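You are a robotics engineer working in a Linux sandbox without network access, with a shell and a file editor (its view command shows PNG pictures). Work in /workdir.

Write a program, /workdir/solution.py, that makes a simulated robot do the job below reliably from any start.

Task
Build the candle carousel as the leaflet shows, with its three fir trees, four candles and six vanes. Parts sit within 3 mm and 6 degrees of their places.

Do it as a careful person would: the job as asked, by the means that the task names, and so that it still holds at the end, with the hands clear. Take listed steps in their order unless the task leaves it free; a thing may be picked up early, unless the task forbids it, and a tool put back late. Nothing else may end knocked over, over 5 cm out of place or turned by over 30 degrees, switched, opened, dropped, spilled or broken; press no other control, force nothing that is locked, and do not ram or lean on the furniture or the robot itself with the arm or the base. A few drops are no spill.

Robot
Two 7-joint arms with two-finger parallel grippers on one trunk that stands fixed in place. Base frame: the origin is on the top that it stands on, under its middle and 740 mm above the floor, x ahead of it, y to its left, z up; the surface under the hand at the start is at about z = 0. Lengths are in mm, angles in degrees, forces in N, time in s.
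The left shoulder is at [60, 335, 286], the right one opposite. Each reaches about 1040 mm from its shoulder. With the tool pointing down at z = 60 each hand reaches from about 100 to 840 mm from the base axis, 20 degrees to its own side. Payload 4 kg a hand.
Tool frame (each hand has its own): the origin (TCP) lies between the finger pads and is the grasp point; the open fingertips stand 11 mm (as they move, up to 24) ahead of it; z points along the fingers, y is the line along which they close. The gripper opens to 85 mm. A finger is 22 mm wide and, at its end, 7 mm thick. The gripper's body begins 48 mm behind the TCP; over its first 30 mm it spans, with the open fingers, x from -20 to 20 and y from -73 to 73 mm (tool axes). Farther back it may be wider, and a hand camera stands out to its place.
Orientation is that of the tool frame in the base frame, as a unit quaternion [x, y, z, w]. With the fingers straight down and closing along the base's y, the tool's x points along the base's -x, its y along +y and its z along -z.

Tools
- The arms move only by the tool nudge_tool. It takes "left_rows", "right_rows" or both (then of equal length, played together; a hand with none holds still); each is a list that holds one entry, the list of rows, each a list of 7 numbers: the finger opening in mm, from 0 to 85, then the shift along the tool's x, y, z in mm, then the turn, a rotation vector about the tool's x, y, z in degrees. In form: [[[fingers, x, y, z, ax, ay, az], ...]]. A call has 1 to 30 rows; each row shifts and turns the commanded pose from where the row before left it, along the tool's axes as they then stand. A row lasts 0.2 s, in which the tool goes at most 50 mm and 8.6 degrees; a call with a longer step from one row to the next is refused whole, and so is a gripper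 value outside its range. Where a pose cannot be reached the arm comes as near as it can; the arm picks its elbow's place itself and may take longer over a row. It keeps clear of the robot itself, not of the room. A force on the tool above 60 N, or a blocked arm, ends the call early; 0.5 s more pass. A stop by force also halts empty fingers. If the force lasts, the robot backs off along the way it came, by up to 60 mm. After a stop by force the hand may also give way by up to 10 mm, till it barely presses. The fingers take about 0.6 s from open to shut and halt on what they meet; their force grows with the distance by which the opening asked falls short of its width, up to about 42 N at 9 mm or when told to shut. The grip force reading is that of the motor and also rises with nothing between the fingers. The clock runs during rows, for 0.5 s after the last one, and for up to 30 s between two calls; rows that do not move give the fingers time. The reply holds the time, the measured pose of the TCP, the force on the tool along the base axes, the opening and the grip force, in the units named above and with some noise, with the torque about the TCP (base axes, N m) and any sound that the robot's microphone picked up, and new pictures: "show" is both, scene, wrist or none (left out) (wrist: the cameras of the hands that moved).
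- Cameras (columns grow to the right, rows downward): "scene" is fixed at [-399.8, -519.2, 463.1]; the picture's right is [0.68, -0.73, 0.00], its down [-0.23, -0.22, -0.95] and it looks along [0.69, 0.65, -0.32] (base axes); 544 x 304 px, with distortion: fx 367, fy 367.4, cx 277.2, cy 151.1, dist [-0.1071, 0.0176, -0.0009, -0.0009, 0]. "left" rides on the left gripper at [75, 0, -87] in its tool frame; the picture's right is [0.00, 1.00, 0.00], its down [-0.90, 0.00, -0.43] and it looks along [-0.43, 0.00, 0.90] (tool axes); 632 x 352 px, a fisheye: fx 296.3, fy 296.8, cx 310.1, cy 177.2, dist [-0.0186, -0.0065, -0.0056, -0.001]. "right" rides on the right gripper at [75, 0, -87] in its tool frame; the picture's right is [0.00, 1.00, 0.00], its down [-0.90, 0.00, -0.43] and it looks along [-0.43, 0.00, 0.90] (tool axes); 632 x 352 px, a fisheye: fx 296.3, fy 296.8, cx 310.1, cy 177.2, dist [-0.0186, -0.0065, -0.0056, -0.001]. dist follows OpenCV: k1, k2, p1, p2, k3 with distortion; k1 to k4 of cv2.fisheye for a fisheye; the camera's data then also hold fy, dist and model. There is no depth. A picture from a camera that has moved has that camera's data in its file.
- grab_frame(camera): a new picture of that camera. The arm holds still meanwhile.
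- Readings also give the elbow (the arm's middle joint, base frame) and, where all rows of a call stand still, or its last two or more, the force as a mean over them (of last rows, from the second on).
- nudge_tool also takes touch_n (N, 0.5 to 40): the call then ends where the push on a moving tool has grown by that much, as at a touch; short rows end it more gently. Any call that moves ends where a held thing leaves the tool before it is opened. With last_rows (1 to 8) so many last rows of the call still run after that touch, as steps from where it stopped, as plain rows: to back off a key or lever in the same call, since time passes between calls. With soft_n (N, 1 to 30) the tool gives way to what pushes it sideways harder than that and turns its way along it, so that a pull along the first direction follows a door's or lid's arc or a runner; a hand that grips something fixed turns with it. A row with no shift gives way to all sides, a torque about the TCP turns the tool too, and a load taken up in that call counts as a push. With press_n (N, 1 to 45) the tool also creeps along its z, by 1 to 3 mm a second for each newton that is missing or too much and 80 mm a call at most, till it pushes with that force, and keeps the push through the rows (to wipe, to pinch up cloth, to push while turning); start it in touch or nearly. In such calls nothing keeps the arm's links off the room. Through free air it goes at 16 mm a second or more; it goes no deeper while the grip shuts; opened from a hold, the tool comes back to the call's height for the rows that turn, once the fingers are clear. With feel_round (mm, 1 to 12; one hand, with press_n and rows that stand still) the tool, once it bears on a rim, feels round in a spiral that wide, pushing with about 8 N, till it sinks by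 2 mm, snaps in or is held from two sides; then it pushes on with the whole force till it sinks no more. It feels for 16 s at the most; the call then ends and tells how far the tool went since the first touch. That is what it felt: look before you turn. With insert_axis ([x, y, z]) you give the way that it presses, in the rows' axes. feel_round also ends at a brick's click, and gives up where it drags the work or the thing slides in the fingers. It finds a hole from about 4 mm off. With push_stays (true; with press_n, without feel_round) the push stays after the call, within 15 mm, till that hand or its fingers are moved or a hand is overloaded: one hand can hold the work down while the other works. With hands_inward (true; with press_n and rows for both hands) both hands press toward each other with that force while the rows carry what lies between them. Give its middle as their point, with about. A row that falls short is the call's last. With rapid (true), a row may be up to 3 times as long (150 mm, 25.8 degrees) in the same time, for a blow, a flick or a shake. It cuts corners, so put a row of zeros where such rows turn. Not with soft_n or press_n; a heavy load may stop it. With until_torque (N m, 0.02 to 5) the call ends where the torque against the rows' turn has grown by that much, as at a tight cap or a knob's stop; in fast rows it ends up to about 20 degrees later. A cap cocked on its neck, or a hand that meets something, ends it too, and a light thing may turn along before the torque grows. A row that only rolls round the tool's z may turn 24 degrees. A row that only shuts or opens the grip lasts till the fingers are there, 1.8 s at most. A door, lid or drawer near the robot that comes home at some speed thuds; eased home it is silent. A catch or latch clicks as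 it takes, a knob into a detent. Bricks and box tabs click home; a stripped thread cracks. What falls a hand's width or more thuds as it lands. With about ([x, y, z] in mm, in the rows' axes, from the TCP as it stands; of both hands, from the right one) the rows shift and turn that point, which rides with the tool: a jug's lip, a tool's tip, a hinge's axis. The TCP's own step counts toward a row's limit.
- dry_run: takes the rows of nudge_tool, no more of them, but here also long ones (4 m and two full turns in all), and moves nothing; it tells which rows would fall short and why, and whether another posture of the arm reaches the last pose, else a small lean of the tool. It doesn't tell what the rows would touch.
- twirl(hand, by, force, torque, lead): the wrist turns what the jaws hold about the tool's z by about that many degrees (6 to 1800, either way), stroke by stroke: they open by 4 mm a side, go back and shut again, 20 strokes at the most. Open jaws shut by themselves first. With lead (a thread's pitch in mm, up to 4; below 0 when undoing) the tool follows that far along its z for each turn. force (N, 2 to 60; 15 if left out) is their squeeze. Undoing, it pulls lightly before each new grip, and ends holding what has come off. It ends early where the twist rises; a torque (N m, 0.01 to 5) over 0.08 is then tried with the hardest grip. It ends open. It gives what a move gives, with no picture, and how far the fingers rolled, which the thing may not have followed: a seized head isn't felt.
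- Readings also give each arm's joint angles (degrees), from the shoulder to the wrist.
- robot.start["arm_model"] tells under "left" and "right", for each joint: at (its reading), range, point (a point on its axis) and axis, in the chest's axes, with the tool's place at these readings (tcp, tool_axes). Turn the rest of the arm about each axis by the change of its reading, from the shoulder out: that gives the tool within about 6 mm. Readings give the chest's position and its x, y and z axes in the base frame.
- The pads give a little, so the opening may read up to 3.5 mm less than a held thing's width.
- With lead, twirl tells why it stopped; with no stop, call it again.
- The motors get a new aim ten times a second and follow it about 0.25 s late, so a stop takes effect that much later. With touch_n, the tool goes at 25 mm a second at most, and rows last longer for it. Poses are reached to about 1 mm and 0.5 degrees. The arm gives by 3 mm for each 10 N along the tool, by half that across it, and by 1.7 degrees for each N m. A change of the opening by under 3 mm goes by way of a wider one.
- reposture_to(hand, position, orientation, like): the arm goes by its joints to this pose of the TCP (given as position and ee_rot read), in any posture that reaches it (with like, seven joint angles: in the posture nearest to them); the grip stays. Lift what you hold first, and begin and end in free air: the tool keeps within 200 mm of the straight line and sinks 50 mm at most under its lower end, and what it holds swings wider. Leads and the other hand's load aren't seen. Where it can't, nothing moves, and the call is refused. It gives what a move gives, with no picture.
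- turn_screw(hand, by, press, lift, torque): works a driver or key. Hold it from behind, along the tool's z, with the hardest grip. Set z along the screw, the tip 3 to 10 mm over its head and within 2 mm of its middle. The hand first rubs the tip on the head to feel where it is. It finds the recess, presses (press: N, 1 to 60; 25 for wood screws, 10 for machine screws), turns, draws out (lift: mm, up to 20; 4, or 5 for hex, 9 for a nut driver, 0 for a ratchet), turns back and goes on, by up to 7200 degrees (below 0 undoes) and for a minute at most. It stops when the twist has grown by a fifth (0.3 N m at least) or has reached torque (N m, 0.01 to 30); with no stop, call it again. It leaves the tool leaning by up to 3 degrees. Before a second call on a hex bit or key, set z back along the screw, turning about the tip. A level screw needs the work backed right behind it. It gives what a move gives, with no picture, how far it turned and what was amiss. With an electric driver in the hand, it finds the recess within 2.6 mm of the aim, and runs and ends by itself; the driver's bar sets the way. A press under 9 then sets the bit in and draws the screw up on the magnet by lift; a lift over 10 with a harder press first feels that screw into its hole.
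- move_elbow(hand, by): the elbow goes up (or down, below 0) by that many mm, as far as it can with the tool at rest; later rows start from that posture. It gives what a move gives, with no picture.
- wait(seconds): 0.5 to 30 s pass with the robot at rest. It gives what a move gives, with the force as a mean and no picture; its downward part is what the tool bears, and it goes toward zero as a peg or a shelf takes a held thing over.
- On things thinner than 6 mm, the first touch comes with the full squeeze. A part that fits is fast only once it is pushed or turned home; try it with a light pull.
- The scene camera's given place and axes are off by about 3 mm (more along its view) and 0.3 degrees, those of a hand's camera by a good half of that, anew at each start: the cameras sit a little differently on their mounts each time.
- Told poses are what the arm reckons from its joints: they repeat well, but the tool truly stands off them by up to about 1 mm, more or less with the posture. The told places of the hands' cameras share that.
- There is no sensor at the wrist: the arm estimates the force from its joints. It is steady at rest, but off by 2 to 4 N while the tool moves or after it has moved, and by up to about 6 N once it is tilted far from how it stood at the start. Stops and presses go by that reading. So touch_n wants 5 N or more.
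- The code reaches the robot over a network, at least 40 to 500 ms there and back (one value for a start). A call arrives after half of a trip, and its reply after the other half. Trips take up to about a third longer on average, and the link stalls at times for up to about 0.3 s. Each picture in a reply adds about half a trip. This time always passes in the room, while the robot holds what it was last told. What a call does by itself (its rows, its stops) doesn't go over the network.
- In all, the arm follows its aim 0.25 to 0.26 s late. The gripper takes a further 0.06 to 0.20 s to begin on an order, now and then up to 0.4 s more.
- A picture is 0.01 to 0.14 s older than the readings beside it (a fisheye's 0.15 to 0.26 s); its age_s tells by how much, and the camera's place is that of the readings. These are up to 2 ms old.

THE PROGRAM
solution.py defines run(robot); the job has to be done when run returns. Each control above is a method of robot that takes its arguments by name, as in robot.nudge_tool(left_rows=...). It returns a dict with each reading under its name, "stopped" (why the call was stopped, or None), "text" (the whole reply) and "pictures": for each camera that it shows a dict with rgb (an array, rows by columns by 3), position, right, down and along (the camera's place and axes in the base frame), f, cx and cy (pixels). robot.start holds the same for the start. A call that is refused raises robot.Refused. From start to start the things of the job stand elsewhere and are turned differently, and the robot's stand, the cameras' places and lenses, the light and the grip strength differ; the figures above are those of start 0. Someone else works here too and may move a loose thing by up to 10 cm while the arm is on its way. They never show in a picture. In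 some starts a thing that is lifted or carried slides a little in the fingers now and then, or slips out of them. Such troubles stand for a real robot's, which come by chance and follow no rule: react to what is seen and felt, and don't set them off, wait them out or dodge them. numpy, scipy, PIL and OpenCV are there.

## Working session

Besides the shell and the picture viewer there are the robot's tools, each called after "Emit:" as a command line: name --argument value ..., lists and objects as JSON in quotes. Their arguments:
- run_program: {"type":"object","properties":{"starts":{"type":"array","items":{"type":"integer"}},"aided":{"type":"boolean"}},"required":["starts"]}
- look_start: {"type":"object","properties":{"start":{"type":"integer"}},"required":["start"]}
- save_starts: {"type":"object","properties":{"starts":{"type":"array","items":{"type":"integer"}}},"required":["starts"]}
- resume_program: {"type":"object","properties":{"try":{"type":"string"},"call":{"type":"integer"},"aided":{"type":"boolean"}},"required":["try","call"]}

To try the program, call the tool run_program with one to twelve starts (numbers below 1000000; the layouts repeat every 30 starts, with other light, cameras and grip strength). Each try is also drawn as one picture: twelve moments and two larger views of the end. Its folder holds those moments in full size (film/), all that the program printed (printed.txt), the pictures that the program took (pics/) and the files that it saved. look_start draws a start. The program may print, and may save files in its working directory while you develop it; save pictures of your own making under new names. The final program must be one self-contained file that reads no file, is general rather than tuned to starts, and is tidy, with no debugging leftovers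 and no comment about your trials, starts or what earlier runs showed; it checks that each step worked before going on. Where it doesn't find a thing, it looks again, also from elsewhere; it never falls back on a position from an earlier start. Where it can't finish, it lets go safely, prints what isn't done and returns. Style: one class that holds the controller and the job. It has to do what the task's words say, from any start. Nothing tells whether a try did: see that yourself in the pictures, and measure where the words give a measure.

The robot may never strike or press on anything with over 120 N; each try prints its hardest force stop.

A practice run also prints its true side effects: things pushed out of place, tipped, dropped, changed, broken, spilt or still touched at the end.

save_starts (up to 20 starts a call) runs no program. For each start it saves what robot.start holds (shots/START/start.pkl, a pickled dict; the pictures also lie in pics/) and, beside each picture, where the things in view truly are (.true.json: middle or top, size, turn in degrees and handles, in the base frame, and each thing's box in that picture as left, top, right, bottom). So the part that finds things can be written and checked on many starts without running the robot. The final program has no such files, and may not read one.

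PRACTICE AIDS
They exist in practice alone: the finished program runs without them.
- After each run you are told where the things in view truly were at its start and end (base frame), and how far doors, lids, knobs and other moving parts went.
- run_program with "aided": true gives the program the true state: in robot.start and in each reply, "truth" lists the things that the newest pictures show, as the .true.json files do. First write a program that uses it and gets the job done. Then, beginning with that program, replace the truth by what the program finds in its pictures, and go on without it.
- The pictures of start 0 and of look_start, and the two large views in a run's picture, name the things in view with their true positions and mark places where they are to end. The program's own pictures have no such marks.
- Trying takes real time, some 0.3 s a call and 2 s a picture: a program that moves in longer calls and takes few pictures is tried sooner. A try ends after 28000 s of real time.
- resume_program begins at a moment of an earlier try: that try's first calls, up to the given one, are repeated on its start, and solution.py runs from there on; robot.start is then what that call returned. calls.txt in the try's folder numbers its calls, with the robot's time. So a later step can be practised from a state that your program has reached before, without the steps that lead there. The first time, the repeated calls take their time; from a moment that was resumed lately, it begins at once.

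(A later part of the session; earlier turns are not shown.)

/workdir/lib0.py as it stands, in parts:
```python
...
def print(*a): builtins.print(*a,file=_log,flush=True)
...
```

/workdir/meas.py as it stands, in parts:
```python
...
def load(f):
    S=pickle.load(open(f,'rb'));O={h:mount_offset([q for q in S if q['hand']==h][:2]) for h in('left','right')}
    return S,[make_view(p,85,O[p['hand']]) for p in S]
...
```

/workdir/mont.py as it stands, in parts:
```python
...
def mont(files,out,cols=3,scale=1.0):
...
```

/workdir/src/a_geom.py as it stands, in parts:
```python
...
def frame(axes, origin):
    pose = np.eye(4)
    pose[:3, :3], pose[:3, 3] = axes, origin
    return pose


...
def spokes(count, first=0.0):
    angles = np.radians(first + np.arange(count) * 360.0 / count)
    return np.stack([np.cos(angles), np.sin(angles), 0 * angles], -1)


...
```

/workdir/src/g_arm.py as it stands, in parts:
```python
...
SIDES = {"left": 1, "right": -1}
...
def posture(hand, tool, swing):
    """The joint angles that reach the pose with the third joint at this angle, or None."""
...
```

```bash
cd /workdir; cat src/e_find.py src/f_room.py src/g_arm.py
```

```text
# ---------------------------------------------------------------- finding things


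def silhouette(view, model, pose):
    mask = np.zeros(view.usable.shape, np.uint8)
    if between(unit(carry(pose, model.middle) - view.eye), view.axes[:, 2]) > 75:
        return mask
    return fill(view, mask, [carry(pose, solid.corners) for solid in model.solids])


def solids_of(things):
    return [(thing.kind.model, thing.pose) for thing in things]


def unexplained(view, things):
    """The usable pixels, less those that show one of the things."""
    free = view.usable > 0
    for thing in things:
        outline = cv2.dilate(silhouette(view, thing.kind.model, thing.pose), np.ones((5, 5), np.uint8))
        free &= (outline == 0) | (view.colours != thing.kind.colour)
    return free


def likeness(views, frees, kind, pose):
    """From 0 to 1: how well the patches of the kind's colour match its outline at this pose."""
    counts = np.array([0, 30, 0, 10.0])
    for view, free in zip(views, frees):
        outline = silhouette(view, kind.model, pose)
        inside = outline > 0
        around = cv2.dilate(outline, np.ones((11, 11), np.uint8)) > cv2.dilate(outline, np.ones((5, 5), np.uint8))
        coloured = free & (view.colours == kind.colour)
        counts += [np.count_nonzero(inside & coloured),
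                   0.8 * np.count_nonzero(inside & free) + 0.2 * np.count_nonzero(view.usable[inside]),
                   np.count_nonzero(around & coloured), np.count_nonzero(around & free)]
    hits, area, spills, ring = counts
    return hits / area * (1 - spills / ring) ** 2


def spin(pose, angle):
    return pose @ turn("z", angle)


def is_upright(pose):
    return pose[2, 2] > 0.98


def hole_turn(views, kind, pose, others):
    """Turns a disc about its axis to where the pictures show the rims of its holes."""
    rims = kind.model.edges[kind.model.is_hole]
    angles = np.arange(-kind.symmetry / 2, kind.symmetry / 2, 120 / length(rims[:, :2]).max())
    merits = np.zeros(len(angles))
    points = np.vstack([carry(spin(pose, angle), rims[:, :3]) for angle in angles])
    directions = np.vstack([rims[:, 3:6] @ spin(pose, angle)[:3, :3].T for angle in angles])
    for view in views:
        _, offsets, contrast = find_edges(view, points, directions, 3)
        shown = sample(view.usable, project(view, points), False) > 0
        for other, other_pose in others:
            shown &= ~hidden(view, points, other, other_pose, 0)
        merits += (shown * np.minimum(contrast, 4) * np.exp(-offsets ** 2 / 4)).reshape(len(angles), -1).sum(1)
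    return spin(pose, angles[merits.argmax()])


def settle(views, kind, pose, others, slack=(6, 6, 0.7, 0.3, 0.3, 10), reach=6):
    """Fits a thing that rests somewhere near this pose; returns the pose and the support of its edges."""
    reaches = (reach, reach, 4, 2, 2)
    if is_upright(pose) and kind.symmetry < 180:
        pose, support = fit(views, kind.model, pose, (*slack[:5], 0), others, reaches=reaches)
        if not kind.symmetry:
            return pose, support
        pose, reaches = hole_turn(views, kind, pose, others), (3, 2)
    return fit(views, kind.model, pose, slack, others, reaches=reaches)


def first_guesses(views, frees, kind, rest, places, count):
    """The places and turns at which most of the kind's inner points fall on its colour, and few around it."""
    model = kind.model
    rest = shift(*-carry(rest, model.middle)[:2]) @ rest
    signs = [cv2.GaussianBlur(np.where(free, view.colours == kind.colour, 0.25).astype(np.float32), (0, 0), 1.5)
             for view, free in zip(views, frees)]
    middles = [project(view, places + carry(rest, model.middle)) for view in views]
    seen = np.array([sample(view.usable, pixels, False) for view, pixels in zip(views, middles)])
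    weights = seen / np.array([length(places - view.eye) ** 2 for view in views])
    weights /= weights.sum(0) + 1e-12
    likely = sum(weight * sample(cv2.dilate(sign, np.ones((7, 7), np.uint8)), pixels)
                 for weight, sign, pixels in zip(weights, signs, middles)) > 0.5
    places, weights = places[likely], weights[:, likely]
    is_round = abs(rest[2, 2]) > 0.98 and kind.symmetry < 180
    poses = [turn("z", angle) @ rest for angle in ([0] if is_round else range(0, 360, 10))]
    outward = spokes(12) @ rest[:3, :3]
    probes = np.vstack([model.inner, model.cloud[(model.cloud @ outward.T).argmax(0)] + 9 * outward])
    worth = np.repeat([1 / len(model.inner), -0.6 / len(outward)], [len(model.inner), len(outward)])
    merits = np.zeros((len(places), len(poses)))
    for (view, sign, weight), (number, pose) in product(zip(views, signs, weights), enumerate(poses)):
        counts = weight > 0
        pixels = project(view, places[counts, None] + carry(pose, probes))
        merits[counts, number] += weight[counts] * (sample(sign, pixels) @ worth)
    guesses = []
    while len(guesses) < count and merits.size and merits.max() > 0.3:
        place, number = np.unravel_index(merits.argmax(), merits.shape)
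        guesses.append(shift(*places[place]) @ poses[number])
        alike = np.abs(wrap((np.arange(len(poses)) - number) * 10)) < 90
        merits[np.ix_(length(places - places[place]) < 0.5 * model.radius, alike)] = 0
    return guesses


def buried(model, pose, things):
    """Whether the model would lie inside one of the things for the most part."""
    for thing in things:
        points = carry(inverse(thing.pose) @ pose, model.inner)
        if any((points @ solid.normals.T < solid.offsets).all(1).mean() > 0.45 for solid in thing.kind.model.solids):
            return True
    return False


def search(views, kind, rests, places, known, count, slack=(6, 6, 0.7, 0.3, 0.3, 10)):
    """Finds up to so many things of a kind, apart from the known ones, that rest in these ways on these places."""
    frees = [unexplained(view, known) for view in views]
    candidates = [settle(views, kind, pose, solids_of(known), slack)
                  for rest in rests for pose in first_guesses(views, frees, kind, rest, places, 4 * count + 12)
                  if not buried(kind.model, pose, known) and likeness(views, frees, kind, pose) > 0.25]
    found = []
    while candidates and len(found) < count+1:
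        merits = [support * likeness(views, frees, kind, pose) for pose, support in candidates]
        if max(merits) < 0.1:
            break
        found.append(Record(kind=kind, pose=candidates.pop(np.argmax(merits))[0], seat=None,merit=max(merits)))
        frees = [free & unexplained(view, found[-1:]) for view, free in zip(views, frees)]
    return found


def warmer_beyond(views, places, direction):
    """From 0 to 1 for each place: how clearly the grey table gives way to something warmer there. Unseen is nan."""
    probes = places[..., None, :] + np.array([-12, -8, -4, 4, 8, 12])[:, None] * direction
    total, weights = 0, 0
    for view in views:
        pixels = project(view, probes)
        warmth = sample(view.warmth, pixels)
        weight = sample(view.usable, pixels, False).min(-1) / length(places - view.eye) ** 4
        total = total + weight * np.tanh((warmth[..., 3:].mean(-1) - warmth[..., :3].mean(-1)) / 0.07)
        weights = weights + weight
    return total / np.where(weights > 0, weights, np.nan)


def find_wall(views, axis, across, along):
    """Where the foot of the wall runs that bounds this axis; None if the views show no such wall."""
    offsets = np.arange(*across, 3.0)
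    places = offsets[:, None, None] * np.eye(3)[axis] + np.arange(*along, 10.0)[:, None] * np.eye(3)[1 - axis]
    steps = warmer_beyond(views, places, np.eye(3)[axis])
    merits = np.nansum(steps, 1) / (np.isfinite(steps).sum(1) + 10)
    return offsets[merits.argmax()], merits.max().round(2)


def find_leaflets(views, back, side):
    xs, ys = np.arange(back - 320, back - 100, 3.0), np.arange(side - 1800, side, 6.0)
    places = xs[:, None, None] * np.eye(3)[0] + ys[:, None] * np.eye(3)[1]
    merits = ndimage.uniform_filter1d(np.nan_to_num(warmer_beyond(views, places, np.eye(3)[0])), 70, mode="constant")
    poses = []
    while merits.max() > 0.2:
        row, column = np.unravel_index(merits.argmax(), merits.shape)
        poses.append((back-xs[row], side-ys[column], merits.max().round(2)))
        merits[:, np.abs(ys - ys[column]) < 400] = 0
    return poses


# ---------------------------------------------------------------- the arms

SIDES = {"left": 1, "right": -1}
OTHER_HAND = {"left": "right", "right": "left"}
UPPER_ARM, FOREARM, HAND_LENGTH = 420.8, 314.4, 309.5
JOINT_MIDDLES = np.array([0, 0, 0, 76, 0, 0, 0])
JOINT_SPANS = np.array([170, 122, 170, 66, 170, 114, 170])


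def shoulder(hand):
    return np.array([60, 332 * SIDES[hand], 286])


def posture(hand, tool, swing):
    """The joint angles that reach the pose with the third joint at this angle, or None."""
    side = SIDES[hand]
    wrist = tool[:3, 3] - HAND_LENGTH * tool[:3, 2] - shoulder(hand)
    cosine = (wrist @ wrist - UPPER_ARM ** 2 - FOREARM ** 2) / (2 * UPPER_ARM * FOREARM)
    if abs(cosine) > 1:
        return None
    bend = np.degrees(np.arccos(cosine))
    ahead, aside, along = carry(shift(z=UPPER_ARM) @ turn("z", side * swing) @ turn("y", bend), UP * FOREARM)
    if length(wrist[:2]) < abs(aside) + 40:
        return None
    out = np.sqrt(wrist[0] ** 2 + wrist[1] ** 2 - aside ** 2)
    bearing, lean = heading(wrist) - heading((out, aside)), heading((wrist[2], out)) - heading((along, ahead))
    forearm = turn("z", bearing) @ turn("y", lean) @ turn("z", side * swing) @ turn("y", bend)
    rest = forearm[:3, :3].T @ tool[:3, :3]
    joints = np.array([-side * bearing, lean, swing, bend, side * heading(rest[:, 2]), between(rest[2], UP),
                       side * heading((rest[2, 0], -rest[2, 1]))])
    return joints if joint_room(joints) > 0 and joints[5] > 12 else None


def joint_room(joints):
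    return (JOINT_SPANS - np.abs(joints - JOINT_MIDDLES)).min()


def links(hand, joints):
    """The elbow's place and the tool's pose at these joint angles."""
    side = SIDES[hand]
    elbow = shift(*shoulder(hand)) @ turn("z", -side * joints[0]) @ turn("y", joints[1]) @ shift(z=UPPER_ARM)
    wrist = elbow @ turn("z", side * joints[2]) @ turn("y", joints[3]) @ shift(z=FOREARM)
    return elbow[:3, 3], (wrist @ turn("z", side * joints[4]) @ turn("y", joints[5])
                          @ turn("z", side * joints[6] + 180) @ shift(z=HAND_LENGTH))
```

```bash
cd /workdir; cat lib0.py meas.py; cat t8.py
```

```text
import numpy as np, cv2, time, pickle, builtins
_log=open('log.txt','w')
def print(*a): builtins.print(*a,file=_log,flush=True)
from scipy.spatial.transform import Rotation as Rot
DOWN=np.diag([-1.,1.,-1.])
def Rz(a): return Rot.from_euler('z',a,degrees=True).as_matrix()
def Ry(a): return Rot.from_euler('y',a,degrees=True).as_matrix()
def Rx(a): return Rot.from_euler('x',a,degrees=True).as_matrix()
CAMP=np.array([75.,0,-87]); CAMA=np.array([-0.4305,0,0.9026])
class Ex:
    def __init__(s,robot):
        s.r=robot; s.last=robot.start; s.grip={h:85. for h in('left','right')}; s.shots=[]; s.cmd={h:s.pose(h) for h in('left','right')}
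    def pose(s,h):
        return np.array(s.last[h+'_position'],float),Rot.from_quat(s.last[h+'_ee_rot']).as_matrix()
    def rows(s,h,p,R,step=45,turn=8,start=None):
        p0,R0=s.cmd[h]
        rv=Rot.from_matrix(R0.T@R).as_rotvec(degrees=True)
        n=int(max(1,np.ceil(np.linalg.norm(p-p0)/step),np.ceil(np.linalg.norm(rv)/turn)))
        out=[];Rc=R0
        for i in range(n):
            out.append([float(s.grip[h])]+list(map(float,Rc.T@(p-p0)/n))+list(map(float,rv/n)))
            Rc=Rc@Rot.from_rotvec(rv/n,degrees=True).as_matrix()
        return out
    def go(s,h,p,R=None,step=45,turn=8,still=0,**kw):
        p=np.array(p,float)
        if R is None: R=s.cmd[h][1]
        rows=s.rows(h,p,R,step,turn)+[[float(s.grip[h]),0,0,0,0,0,0]]*still
        t=time.time();c=s.last['clock']
        for i in range(0,len(rows),30):
            s.last=s.r.nudge_tool(**{h+'_rows':[rows[i:i+30]]},**kw)
            if s.last['stopped']: break
        q,Q=s.pose(h); s.cmd[h]=(q,Q) if s.last['stopped'] else (p,R)
        print('go',h,p.round(1),'err',(q-p).round(1),'%.2f'%np.degrees(Rot.from_matrix(Q.T@R).magnitude()),'F',s.last[h+'_force'],'gap',s.last[h+'_finger_gap'],'J',s.last[h+'_joint angles'],s.last['stopped'],'rows',len(rows),'dt %.1f sim %.1f'%(time.time()-t,s.last['clock']-c))
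        return s.last
    def fingers(s,h,g,n=1):
        s.grip[h]=g
        s.last=s.r.nudge_tool(**{h+'_rows':[[[float(g),0,0,0,0,0,0]]*n]})
        print('fingers',h,g,s.last[h+'_finger_gap'],s.last[h+'_grasp_force'],s.last[h+'_position'],s.last[h+'_force'],s.last['stopped'])
    def snap(s,h,name=''):
        r=s.r.grab_frame(camera=h)
        pic=r['pictures'][h]; pic['name']=name; pic['hand']=h
        if h!='scene': pic['tcp']=s.pose(h)
        pic['truth']=r.get('truth'); pic['poses']={k:s.pose(k) for k in s.cmd}; pic['gaps']={k:s.last[k+'_finger_gap'] for k in s.cmd}
        s.shots.append(pic); return r
    def look(s,h,pt,dist,yaw=0,pitch=0,name=''):
        """pitch: view direction from the vertical"""
        R=Rz(yaw)@Ry(-(pitch-25.5))@DOWN
        p=np.array(pt,float)-R@(CAMP+CAMA*dist)
        s.go(h,p,R,still=1); return s.snap(h,name)
    def save(s): pickle.dump(s.shots,open('shots.pkl','wb'))
L1,L2,L3=420.8,314.4,309.5
def ik(h,p,R,q3=0.):
    sg=1 if h=='left' else -1
    w=np.array(p)-R[:,2]*L3-np.array([60,330*sg,285.8])
    c4=(w@w-L1**2-L2**2)/(2*L1*L2)
    q4=np.arccos(np.clip(c4,-1,1)); t=np.radians(q3)*sg
    a,b,c=L2*np.sin(q4)*np.cos(t),L2*np.sin(q4)*np.sin(t),L1+L2*np.cos(q4)
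    r=np.sqrt(max(w[0]**2+w[1]**2-b*b,0))
    q2=np.arctan2(r,w[2])-np.arctan2(a,c); az=np.arctan2(w[1],w[0])-np.arctan2(b,r)
    az,q2,q4=np.degrees([az,q2,q4])
    M=(Rz(az)@Ry(q2)@Rz(q3*sg)@Ry(q4)).T@R@np.diag([-1,-1,1])
    e=Rot.from_matrix(M).as_euler('ZYZ',degrees=True)
    return np.array([-az*sg,q2,q3,q4,e[0]*sg,e[1],e[2]*sg])
def rep(s,h,p,R,q3=0.):
    p=np.array(p,float);q=ik(h,p,R,q3);t=time.time();c=s.last['clock']
    try:
        s.last=s.r.reposture_to(hand=h,position=list(map(float,p)),orientation=list(map(float,Rot.from_matrix(R).as_quat())),like=list(map(float,q)))
    except s.r.Refused as x:
        print('REFUSED',h,p,q.round(),x); return False
    P,Q=s.pose(h); s.cmd[h]=(p,R)
    print('rep',h,p.round(1),'err',(P-p).round(1),'%.2f'%np.degrees(Rot.from_matrix(Q.T@R).magnitude()),'q',q.round(0),'dq',(s.last[h+'_joint angles']-q).round(0),s.last['stopped'],'dt %.1f sim %.1f'%(time.time()-t,s.last['clock']-c))
    return True
Ex.rep=rep
np.set_printoptions(suppress=True,linewidth=200)
import pickle,glob
exec(open('src/a_geom.py').read()); exec(open('src/c_vision.py').read())
np.set_printoptions(suppress=True,linewidth=200,precision=2)
MOUNT=frame(np.array([[0,1,0],[-.9026,0,-.4305],[-.4305,0,.9026]]).T,[75,0,-87])
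def mkview(p,off=np.zeros(3)):
    u,_,v=np.linalg.svd(np.array([p['right'],p['down'],p['along']],float).T); A=u@v
    tool=frame(A,p['position'])@inverse(MOUNT)
    h,w=p['rgb'].shape[:2]; us=np.zeros((h,w),np.uint8); cv2.circle(us,(w//2,h//2),300,1,-1); us[:3]=0; us[-3:]=0
    return Record(image=p['rgb'].astype(np.float32),eye=p['position']+tool[:3,:3]@off,axes=A,centre=np.array([p['cx'],p['cy']]),focal=np.array([p['f'],p['fy']]),dist=p['dist'],usable=us,tool=tool)
def draw(view,items,z=4,others=(),pad=12,gam=.7,size=None):
    P=[];
    for m,pose in items:
        c,o=visible_edges(view,m,pose,others); P.append((project(view,carry(pose,m.edges[c,:3])),o))
    A=np.vstack([p for p,o in P]); 
    if len(A)==0: return np.zeros((10,10,3),np.uint8)
    lo=np.maximum(A.min(0)-pad,0).astype(int); hi=(A.max(0)+pad).astype(int)
    if size: z=size/max(hi-lo)
    im=(255*(view.image[lo[1]:hi[1],lo[0]:hi[0],::-1]/255)**gam).astype(np.uint8); im=cv2.resize(im,None,fx=z,fy=z,interpolation=cv2.INTER_CUBIC)
    for p,o in P:
        for q,k in zip(p,o): cv2.circle(im,tuple(int(round(v*8)) for v in ((q-lo+.5)*z-.5)),8,(0,255,0) if k else (255,128,0),-1,cv2.LINE_AA,3)
    return im
def pfit(build,x0,sig,reaches=(6,4,3,2,2,2),names=None,verbose=True):
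    """build(x)-> list of (view, model, pose, others)"""
    x0=np.array(x0,float);x=x0.copy();sig=np.array(sig,float)
    for reach in reaches:
        B=build(x);obs=[]
        for v,m,T,o in B:
            c,ol=visible_edges(v,m,T,o);P=carry(T,m.edges[c,:3])
            a,d,k=find_edges(v,P,m.edges[c,3:6]@T[:3,:3].T,reach);obs.append((c,project(v,P),a,d,np.clip(k/3,0,1)**2*np.where(ol,1,.5),len(m.edges)))
        J=[]
        for i in range(len(x)):
            for e in (1e-3,-1e-3):
                y=x.copy();y[i]+=e;Bi=build(y)
                if all(len(b[1].edges)==o[5] for b,o in zip(Bi,obs)): break
            J.append(np.concatenate([((project(v,carry(T,m.edges[o[0],:3]))-o[1])*o[2]).sum(1)/e for (v,m,T,_),o in zip(Bi,obs)]))
        J=np.array(J).T;d=np.concatenate([o[3] for o in obs]);t=np.concatenate([o[4] for o in obs]);st=0*x
        for sc in(reach,reach/2,reach/4,reach/4):
            w=2*t/(1+((d-J@st)/sc)**2)**2;H=(J.T*w)@J+np.diag(sig**-2.)
            st=np.linalg.solve(H,(J.T*w)@d-(x-x0)/sig**2)
        x+=st
    r=d-J@st
    if verbose: print('median',np.median(abs(r[t>.5])).round(3),'inl',(abs(r[t>.5])<.9).mean().round(2))
    if names: print(' '.join(f'{n}={v:.2f}' for n,v in zip(names.split(),x)))
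    return x
def remount(v,x):
    w=Record(**vars(v)); w.eye=v.eye+v.tool[:3,:3]@x[:3]
    if len(x)>3: w.axes=Rotation.from_rotvec(v.tool[:3,:3]@x[3:6],degrees=True).as_matrix()@v.axes
    return w
def pads(g=42.5,tip=11,ln=37.5,w=11,t=7.5):
    m=shape([block((-w,w),(g,g+t),(tip-ln,tip),spacing=1.3),block((-w,w),(-g-t,-g),(tip-ln,tip),spacing=1.3)])
    k=(m.edges[:,2]>tip-ln+.1)|(m.edges[:,0]>w-.1); m.edges=m.edges[k];m.is_hole=m.is_hole[k]
    return m
def calib(views,P):
    vs=[]
    for v in views:
        w=Record(**vars(v));b=inverse(v.tool);w.eye=carry(b,v.eye);w.axes=b[:3,:3]@v.axes;vs.append(w)
    R=[fit(vs,P,shift(*s),[3,3,3,0,0,0],reaches=(12,8,5,3,2,2)) for s in[(0,0,0),(0,2,0),(0,-2,0),(2,0,2),(-2,0,-2),(-2,0,2),(2,0,-2)]]
    T,s=max(R,key=lambda r:r[1]); return -T[:3,3],s
def rv(x): return frame(Rotation.from_rotvec(x[3:6],degrees=True).as_matrix(),x[:3])
def pads(g=42.5,tip=11,ln=37.5,w=11,t=7.6,k=1.25,lean=0):
    E=[]
    for s in(1,-1):
        def P(x,y,z): return np.array([x,s*(g+y+lean*z/37.5),tip-z])
        for a,b,n in[((w,0,0),(-w,0,0),14),((-w,0,0),(-w,0,ln),24),((w,0,0),(w,t,0),10),((w,k,0),(w,k,ln),12),((w,t,0),(w,t,ln),12)]:
            a,b=P(*a),P(*b);E.append(edge_line(a,b,-UP,-UP,length(b-a)/n))
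    E=np.vstack(E)
    return Record(solids=[],edges=E,is_hole=np.ones(len(E),bool),middle=np.zeros(3),radius=0)
def pads(g=42.5,tip=11,ln=37.5,w=9.95,t=8.0,k=2.8,lean=0):
    E=[]
    for s in(1,-1):
        def P(x,y,z): return np.array([x,s*(g+y+lean*z/37.5),tip-z])
        for a,b,n in[((w,0,0),(-w,0,0),14),((-w,0,0),(-w,0,ln),24),((w,0,0),(w,t,0),10),((w,k,0),(w,k,ln),12)]:
            a,b=P(*a),P(*b);E.append(edge_line(a,b,-UP,-UP,length(b-a)/n))
    E=np.vstack(E)
    return Record(solids=[],edges=E,is_hole=np.ones(len(E),bool),middle=np.zeros(3),radius=0)
exec(open('src/b_parts.py').read()); exec(open('src/d_view.py').read())
from mont import mont
PAL=np.array([(170,170,170),(0,200,0),(0,0,255),(0,255,255),(90,160,230),(40,50,100),(255,120,0)],np.uint8)
def lab(v): return (PAL[v.colours]*np.where(v.usable>0,1,.35)[...,None]).astype(np.uint8)
def raw(v,g=.6):
    im=(255*(v.image[...,::-1]/255)**g).astype(np.uint8).copy(); im[cv2.morphologyEx(v.usable,cv2.MORPH_GRADIENT,np.ones((2,2)))>0]=(0,255,0); return im
def load(f):
    S=pickle.load(open(f,'rb'));O={h:mount_offset([q for q in S if q['hand']==h][:2]) for h in('left','right')}
    return S,[make_view(p,85,O[p['hand']]) for p in S]
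exec(open('src/e_find.py').read())
NAMES={'carousel base':'base','carousel turntable':'turntable','wooden fir tree':'tree','brass candle socket':'socket','small red candle':'candle','turned column':'column','fan hub':'hub','fan vane':'vane'}
def boxc(t):
    c=t.kind.model.cloud;return carry(t.pose,(c.min(0)+c.max(0))/2)
exec(open('src/f_room.py').read())
exec(open('meas.py').read())
import time
for f in sorted(glob.glob('runs/007*/shots.pkl')):
    S,V=load(f);by=S[0]['truth'][0]['centre'][1];tr=S[0]['truth']
    P=grid((-40,730),(by-560,by+560),(0,0),3);K=[];t0=time.time();out=''
    for k in KINDS:
        F=search(V,k,k.usual,P,K,k.count);G=F[:k.count];K+=G
        E=[min([length(boxc(g)[:2]-t['centre'][:2]) for g in G]+[99]) for t in tr if NAMES[t['name']]==k.name]
        out+=' %s%s %.2f/%.2f e%.1f'%(k.name[:4],'' if len(G)==k.count else '!%d'%len(G),G[-1].merit if G else 0,F[k.count].merit if len(F)>k.count else 0,max(E+[0]))
    print(f[14:16],'%.0fs'%(time.time()-t0),out.replace('0.','.').replace('/.00',''))
    pickle.dump([(t.kind.name,t.pose) for t in K],open(f.replace('shots','found'),'wb'))
```

View /workdir/start0/pics/000_scene.png

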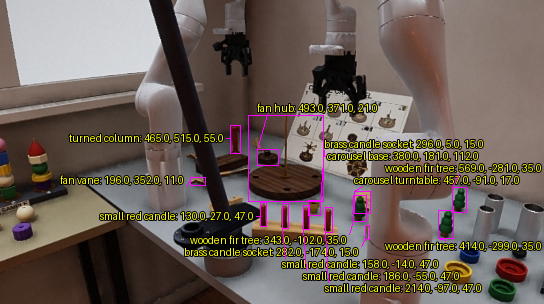

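```bash
cd /workdir; ls v runs runs/007_start0 runs/007_start0/* | head -120; cat body.py; cat mont.py; cat t11.py
```

```text
runs/007_start0/calls.txt
runs/007_start0/film.png
runs/007_start0/found.pkl
runs/007_start0/log.txt
runs/007_start0/printed.txt
runs/007_start0/shots.pkl
runs/007_start0/solution.py

runs:
003_start1
004_start4
005_start18
005_start26
006_start13
007_start0
007_start10
007_start12
007_start16
007_start18
007_start21
007_start24
007_start26
007_start29
007_start5
007_start8
007_start9

runs/007_start0:
calls.txt
film
film.png
found.pkl
log.txt
pics
printed.txt
shots.pkl
solution.py

runs/007_start0/film:
00_0s.png
01_5s.png
02_5s.png
03_11s.png
04_11s.png
05_18s.png
06_18s.png
07_23s.png
08_23s.png
09_30s.png
10_30s.png
11_30s.png

runs/007_start0/pics:
000_left.json
000_left.png
000_right.json
000_right.png
000_scene.json
000_scene.png
009_right.json
009_right.png
012_right.json
012_right.png
014_right.json
014_right.png
017_left.json
017_left.png
019_left.json
019_left.png
022_left.json
022_left.png

v:
a.png
b.png
leaf.png
m0.png
m1.png
m2.png
m3.png
m4.png
m5.png
ms.png
def run(robot):
    e=Ex(robot)
    print('T0',time.time())
    tr=robot.start['truth']; tr=tr['things'] if isinstance(tr,dict) else tr
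    by=[t for t in tr if 'base' in t['name']][0]['centre'][1]
    for h in('left','right'):
        p,R=e.cmd[h]; e.go(h,[p[0],p[1],400],R)
        sg=1 if h=='left' else -1
        a=-e.last[h+'_joint angles'][6]*sg; n=int(abs(a)/23.5)+1
        t=e.last['clock']
        e.last=robot.nudge_tool(**{h+'_rows':[[[85,0,0,0,0,0,a/n]]*n]}); e.cmd[h]=(e.cmd[h][0],R@Rz(a))
        print('roll',a,e.last['clock']-t,e.last[h+'_joint angles'])
    R=Rz(180)@Ry(22)@DOWN
    ys=[by+d for d in(-440,-220,0,200,380)]
    e.rep('left',[380,max(min(by+380,330),by+200),420],R)
    for y in [y for y in ys if y<-20][::-1]+([-330] if ys[0]>-330 else []):
        if e.rep('right',[370,y,420],R): e.snap('right','survey')
    for y in [y for y in ys if y>=-20][::-1]:
        if e.rep('left',[370,y,420],R): e.snap('left','survey')
    e.save()
    print('T1',time.time())
import sys,cv2,numpy as np
def mont(files,out,cols=3,scale=1.0):
    ims=[cv2.imread(f) if isinstance(f,str) else f for f in files]
    h=max(i.shape[0] for i in ims); w=max(i.shape[1] for i in ims)
    rows=(len(ims)+cols-1)//cols
    M=np.zeros((rows*h,cols*w,3),np.uint8)
    for k,i in enumerate(ims):
        M[(k//cols)*h:(k//cols)*h+i.shape[0],(k%cols)*w:(k%cols)*w+i.shape[1]]=i
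    if scale!=1: M=cv2.resize(M,None,fx=scale,fy=scale,interpolation=cv2.INTER_CUBIC if scale>1 else cv2.INTER_AREA)
    cv2.imwrite(out,M)
if __name__=='__main__':
    mont(sys.argv[4:],sys.argv[1],int(sys.argv[2]),float(sys.argv[3]))
exec(open('meas.py').read())
def quick(solids):
    E=np.vstack([s.edges for s in solids]);C=np.vstack([s.corners for s in solids]);return Record(solids=solids,edges=E,is_hole=np.zeros(len(E),bool),middle=C.mean(0),radius=length(C-C.mean(0)).max())
def leaf(a): return quick([prism([(0,0),(a[3],0),(a[0],a[1])],-a[2],a[2],turn('x',90),spacing=12)])
ims=[]
for st in (21,5):
    S,V=load(f'runs/007_start{st}/shots.pkl');s=find_wall(V,1,(350,1400),(100,690))[0];b=find_wall(V,0,(600,900),(s-1200,s))[0];L=min(find_leaflets(V,b,s)[:2],key=lambda l:l[1])
    st0=pickle.load(open(f'shots/{st}/start.pkl','rb'));V+=[make_view(st0['pictures'][h],85,mount_offset([st0['pictures'][h]])) for h in('left','right')]
    def build(x): return [(v,leaf(x[3:]),shift(b-x[0],s-x[1])@turn('z',x[2]),()) for v in V]
    x=pfit(build,[L[0],L[1],0,135,290,210,190],[3,10,1,20,20,3,20],reaches=(10,10,8,6,4,3,2),names='x y yaw tx tz w d')
    def sill(a): return quick([block((-100,b-a[0]),(s-a[1],s),(a[2],a[3]),spacing=10),block((-100,b-a[4]),(s-a[5],s),(a[3],700),spacing=10)])
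    def build2(x): return [(v,sill(x),np.eye(4),()) for v in V if v.eye[1]>s-700]
    y=pfit(build2,[285,65,150,190,335,35],[20]*6,reaches=(14,14,10,10,8,6,4,3,2),names='x out z0 z1 fx fout')
    for v in sorted(V,key=lambda v:-v.eye[1])[:3]:
        im=raw(v,.8)
        for m,T in[(leaf(x[3:]),shift(b-x[0],s-x[1])@turn('z',x[2])),(sill(y),np.eye(4))]:
            c,o=visible_edges(v,m,T,())
            for u in project(v,carry(T,m.edges[c,:3])): cv2.circle(im,tuple(u.round().astype(int).tolist()),1,(255,0,255),-1)
        ims.append(im)
mont(ims,'v/a.png',3)
```

View /workdir/v/leaf.png

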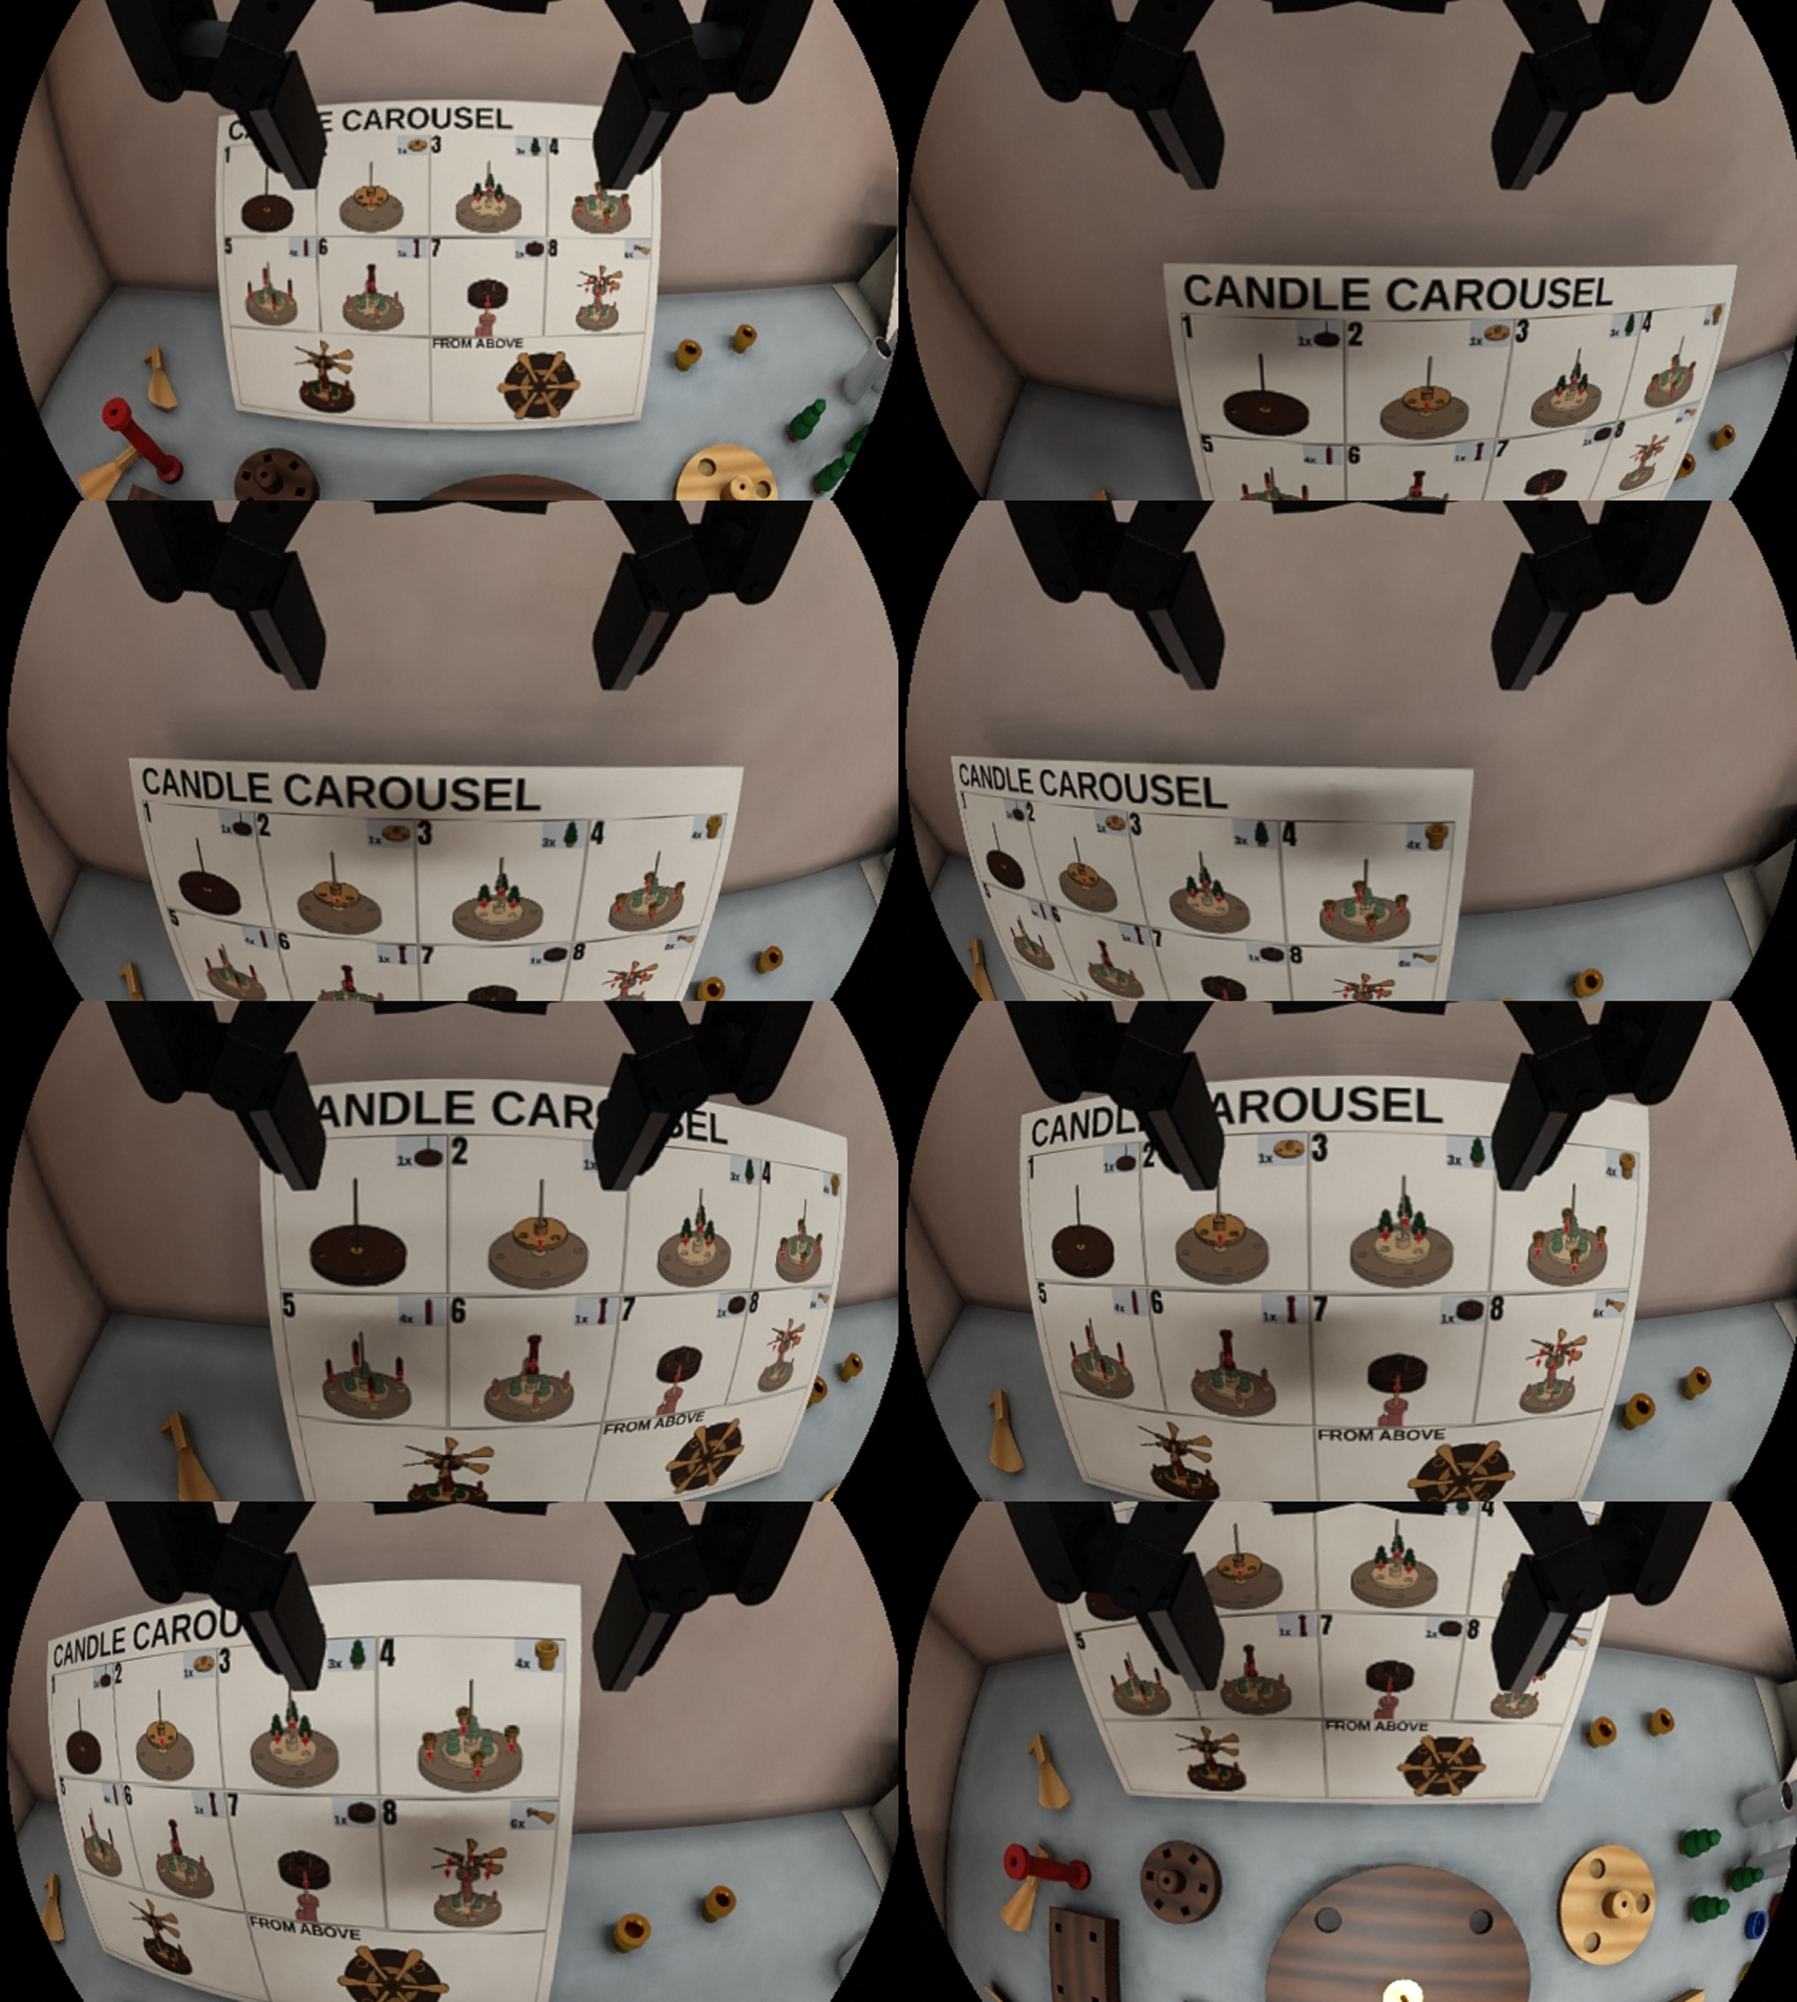

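```bash
cd /workdir; python3 mont.py v/a.png 3 1 runs/007_start0/pics/0{09,12,14}_right.png runs/007_start0/pics/0{17,19,22}_left.png; python3 -c "
import pickle,numpy as np
np.set_printoptions(suppress=True,precision=3)
s=pickle.load(open('shots/0/start.pkl','rb'))
print(s.keys())
import pprint
pprint.pprint(s['arm_model'],width=200)
"
```

```text
dict_keys(['stopped', 'text', 'clock', 'left_position', 'left_ee_rot', 'left_force', 'left_wrist_torque', 'left_finger_gap', 'left_grasp_force', 'left_joint angles', 'left_elbow', 'right_position', 'right_ee_rot', 'right_force', 'right_wrist_torque', 'right_finger_gap', 'right_grasp_force', 'right_joint angles', 'right_elbow', 'chest position', 'chest axes', 'pictures', 'arm_model'])
{'left': {'at': [0.06, 29.39, 43.96, 74.61, -20.05, 83.71, -137.75],
          'axis': [[0.0, 0.0, -1.0], [0.0011, 1.0, 0.0], [0.4907, -0.0005, 0.8713], [-0.6041, 0.7205, 0.3406], [0.7357, 0.6685, -0.1093], [-0.6725, 0.7401, -0.0001], [0.0003, 0.0001, -1.0]],
          'point': [[60.0, 330.0, -128.3], [60.0, 335.4, 0.0], [163.2, 341.6, 183.3], [270.3, 336.9, 364.5], [427.5, 471.7, 339.5], [505.6, 542.4, 328.0], [505.7, 542.2, 160.5]],
          'range': [[-175.0, 175.0], [-126.0, 126.0], [-175.0, 175.0], [2.0, 145.0], [-175.0, 175.0], [-117.0, 117.0], [-175.0, 175.0]],
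          'slides': [False, False, False, False, False, False, False],
          'tcp': [505.8, 542.2, 18.5],
          'tool_axes': [[-1.0, -0.0002, -0.0003], [-0.0002, 1.0, 0.0001], [0.0003, 0.0001, -1.0]]},
 'right': {'at': [44.34, 22.37, -2.66, 86.14, 1.05, 71.42, 132.85],
           'axis': [[0.0, 0.0, 1.0], [-0.6989, 0.7152, 0.0], [-0.2722, -0.266, -0.9247], [-0.7288, 0.6845, 0.0176], [-0.6452, -0.6951, 0.3171], [-0.7329, 0.6804, 0.0002], [-0.001, -0.0014, 1.0]],
           'point': [[60.0, -330.0, -128.3], [63.8, -333.8, 0.0], [125.5, -282.4, 194.6], [178.1, -222.1, 389.2], [307.9, -72.9, 323.3], [376.2, 0.9, 289.7], [376.2, 1.2, 122.2]],
           'range': [[-175.0, 175.0], [-126.0, 126.0], [-175.0, 175.0], [2.0, 145.0], [-175.0, 175.0], [-117.0, 117.0], [-175.0, 175.0]],
           'slides': [False, False, False, False, False, False, False],
           'tcp': [376.3, 1.4, -19.8],
           'tool_axes': [[-1.0, 0.0004, -0.001], [0.0004, 1.0, 0.0014], [0.001, 0.0014, -1.0]]}}
```

View /workdir/v/a.png

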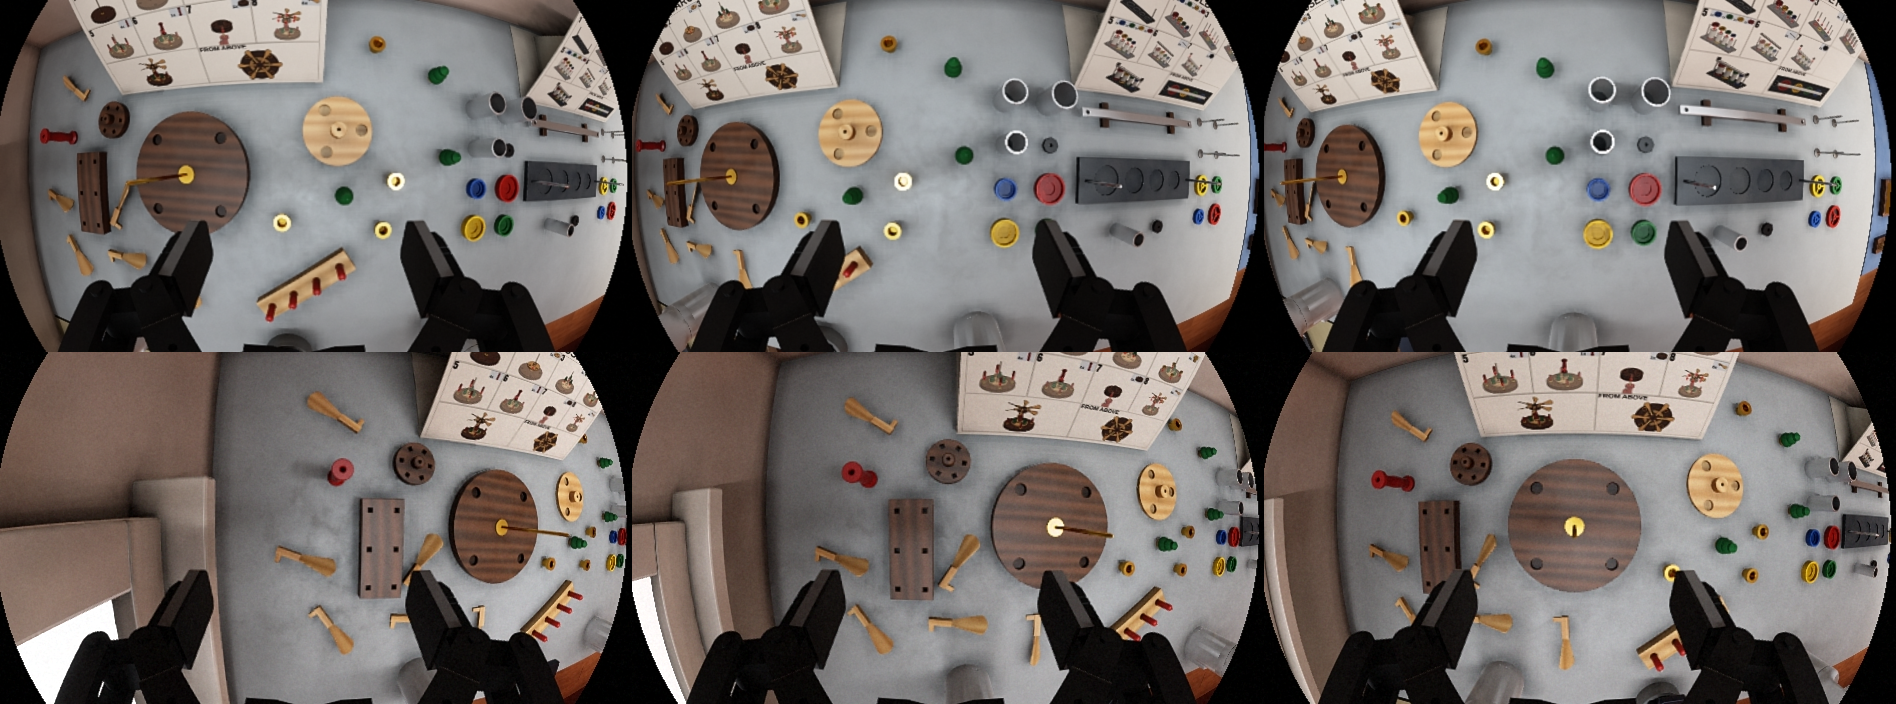

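```bash
cd /workdir; df -h . | tail -1; cat > t12.py <<'E'
exec(open('meas.py').read()); exec(open('src/g_arm.py').read())
for s in range(30):
    st=pickle.load(open(f'shots/{s}/start.pkl','rb'))
    for h in SIDES:
        q=np.array(st[h+'_joint angles']);T=frame(Rotation.from_quat(st[h+'_ee_rot']).as_matrix(),st[h+'_position'])
        p=posture(h,T,q[2])
        if p is None or abs(p-q).max()>5: print(s,h,q,p)
ims=[]
for s in (0,3,7,12):
    st=pickle.load(open(f'shots/{s}/start.pkl','rb'));p=st['pictures']['scene'];im=cv2.resize((255*(p['rgb'][...,::-1]/255)**.6).astype(np.uint8),None,fx=2,fy=2,interpolation=cv2.INTER_CUBIC)
    A=np.array([p['right'],p['down'],p['along']],float)
    P=np.vstack([spokes(24)*r+(x,y,z) for x,y,r,z in[(0,0,50,0),(0,0,70,100),(0,0,30,200),(0,0,30,400),(60,330,50,0),(60,330,50,280)]])
    u=cv2.projectPoints((P-p['position'])@A.T,np.zeros(3),np.zeros(3),np.array([[p['f'],0,p['cx']],[0,p['fy'],p['cy']],[0,0,1.]]),np.array(p['dist'],float))[0][:,0]
    for q in u: cv2.circle(im,tuple((q*2).astype(int).tolist()),1,(0,255,0),-1)
    ims.append(im[:,150:600])
mont(ims,'v/a.png',4)
E
python3 t12.py
```

```text
/dev/vda        252G  1.8G   80G   3% /
23 left [110.8 -44.2  70.1 102.8  41.   94.1 135.9] [  52.07   10.82   70.1   101.34  -10.63   75.22 -159.67]
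28 right [119.6 -43.7  78.5 102.7  42.7  88.5 133.4] [  55.02   23.57   78.5   101.27  -24.04   74.89 -150.88]
```

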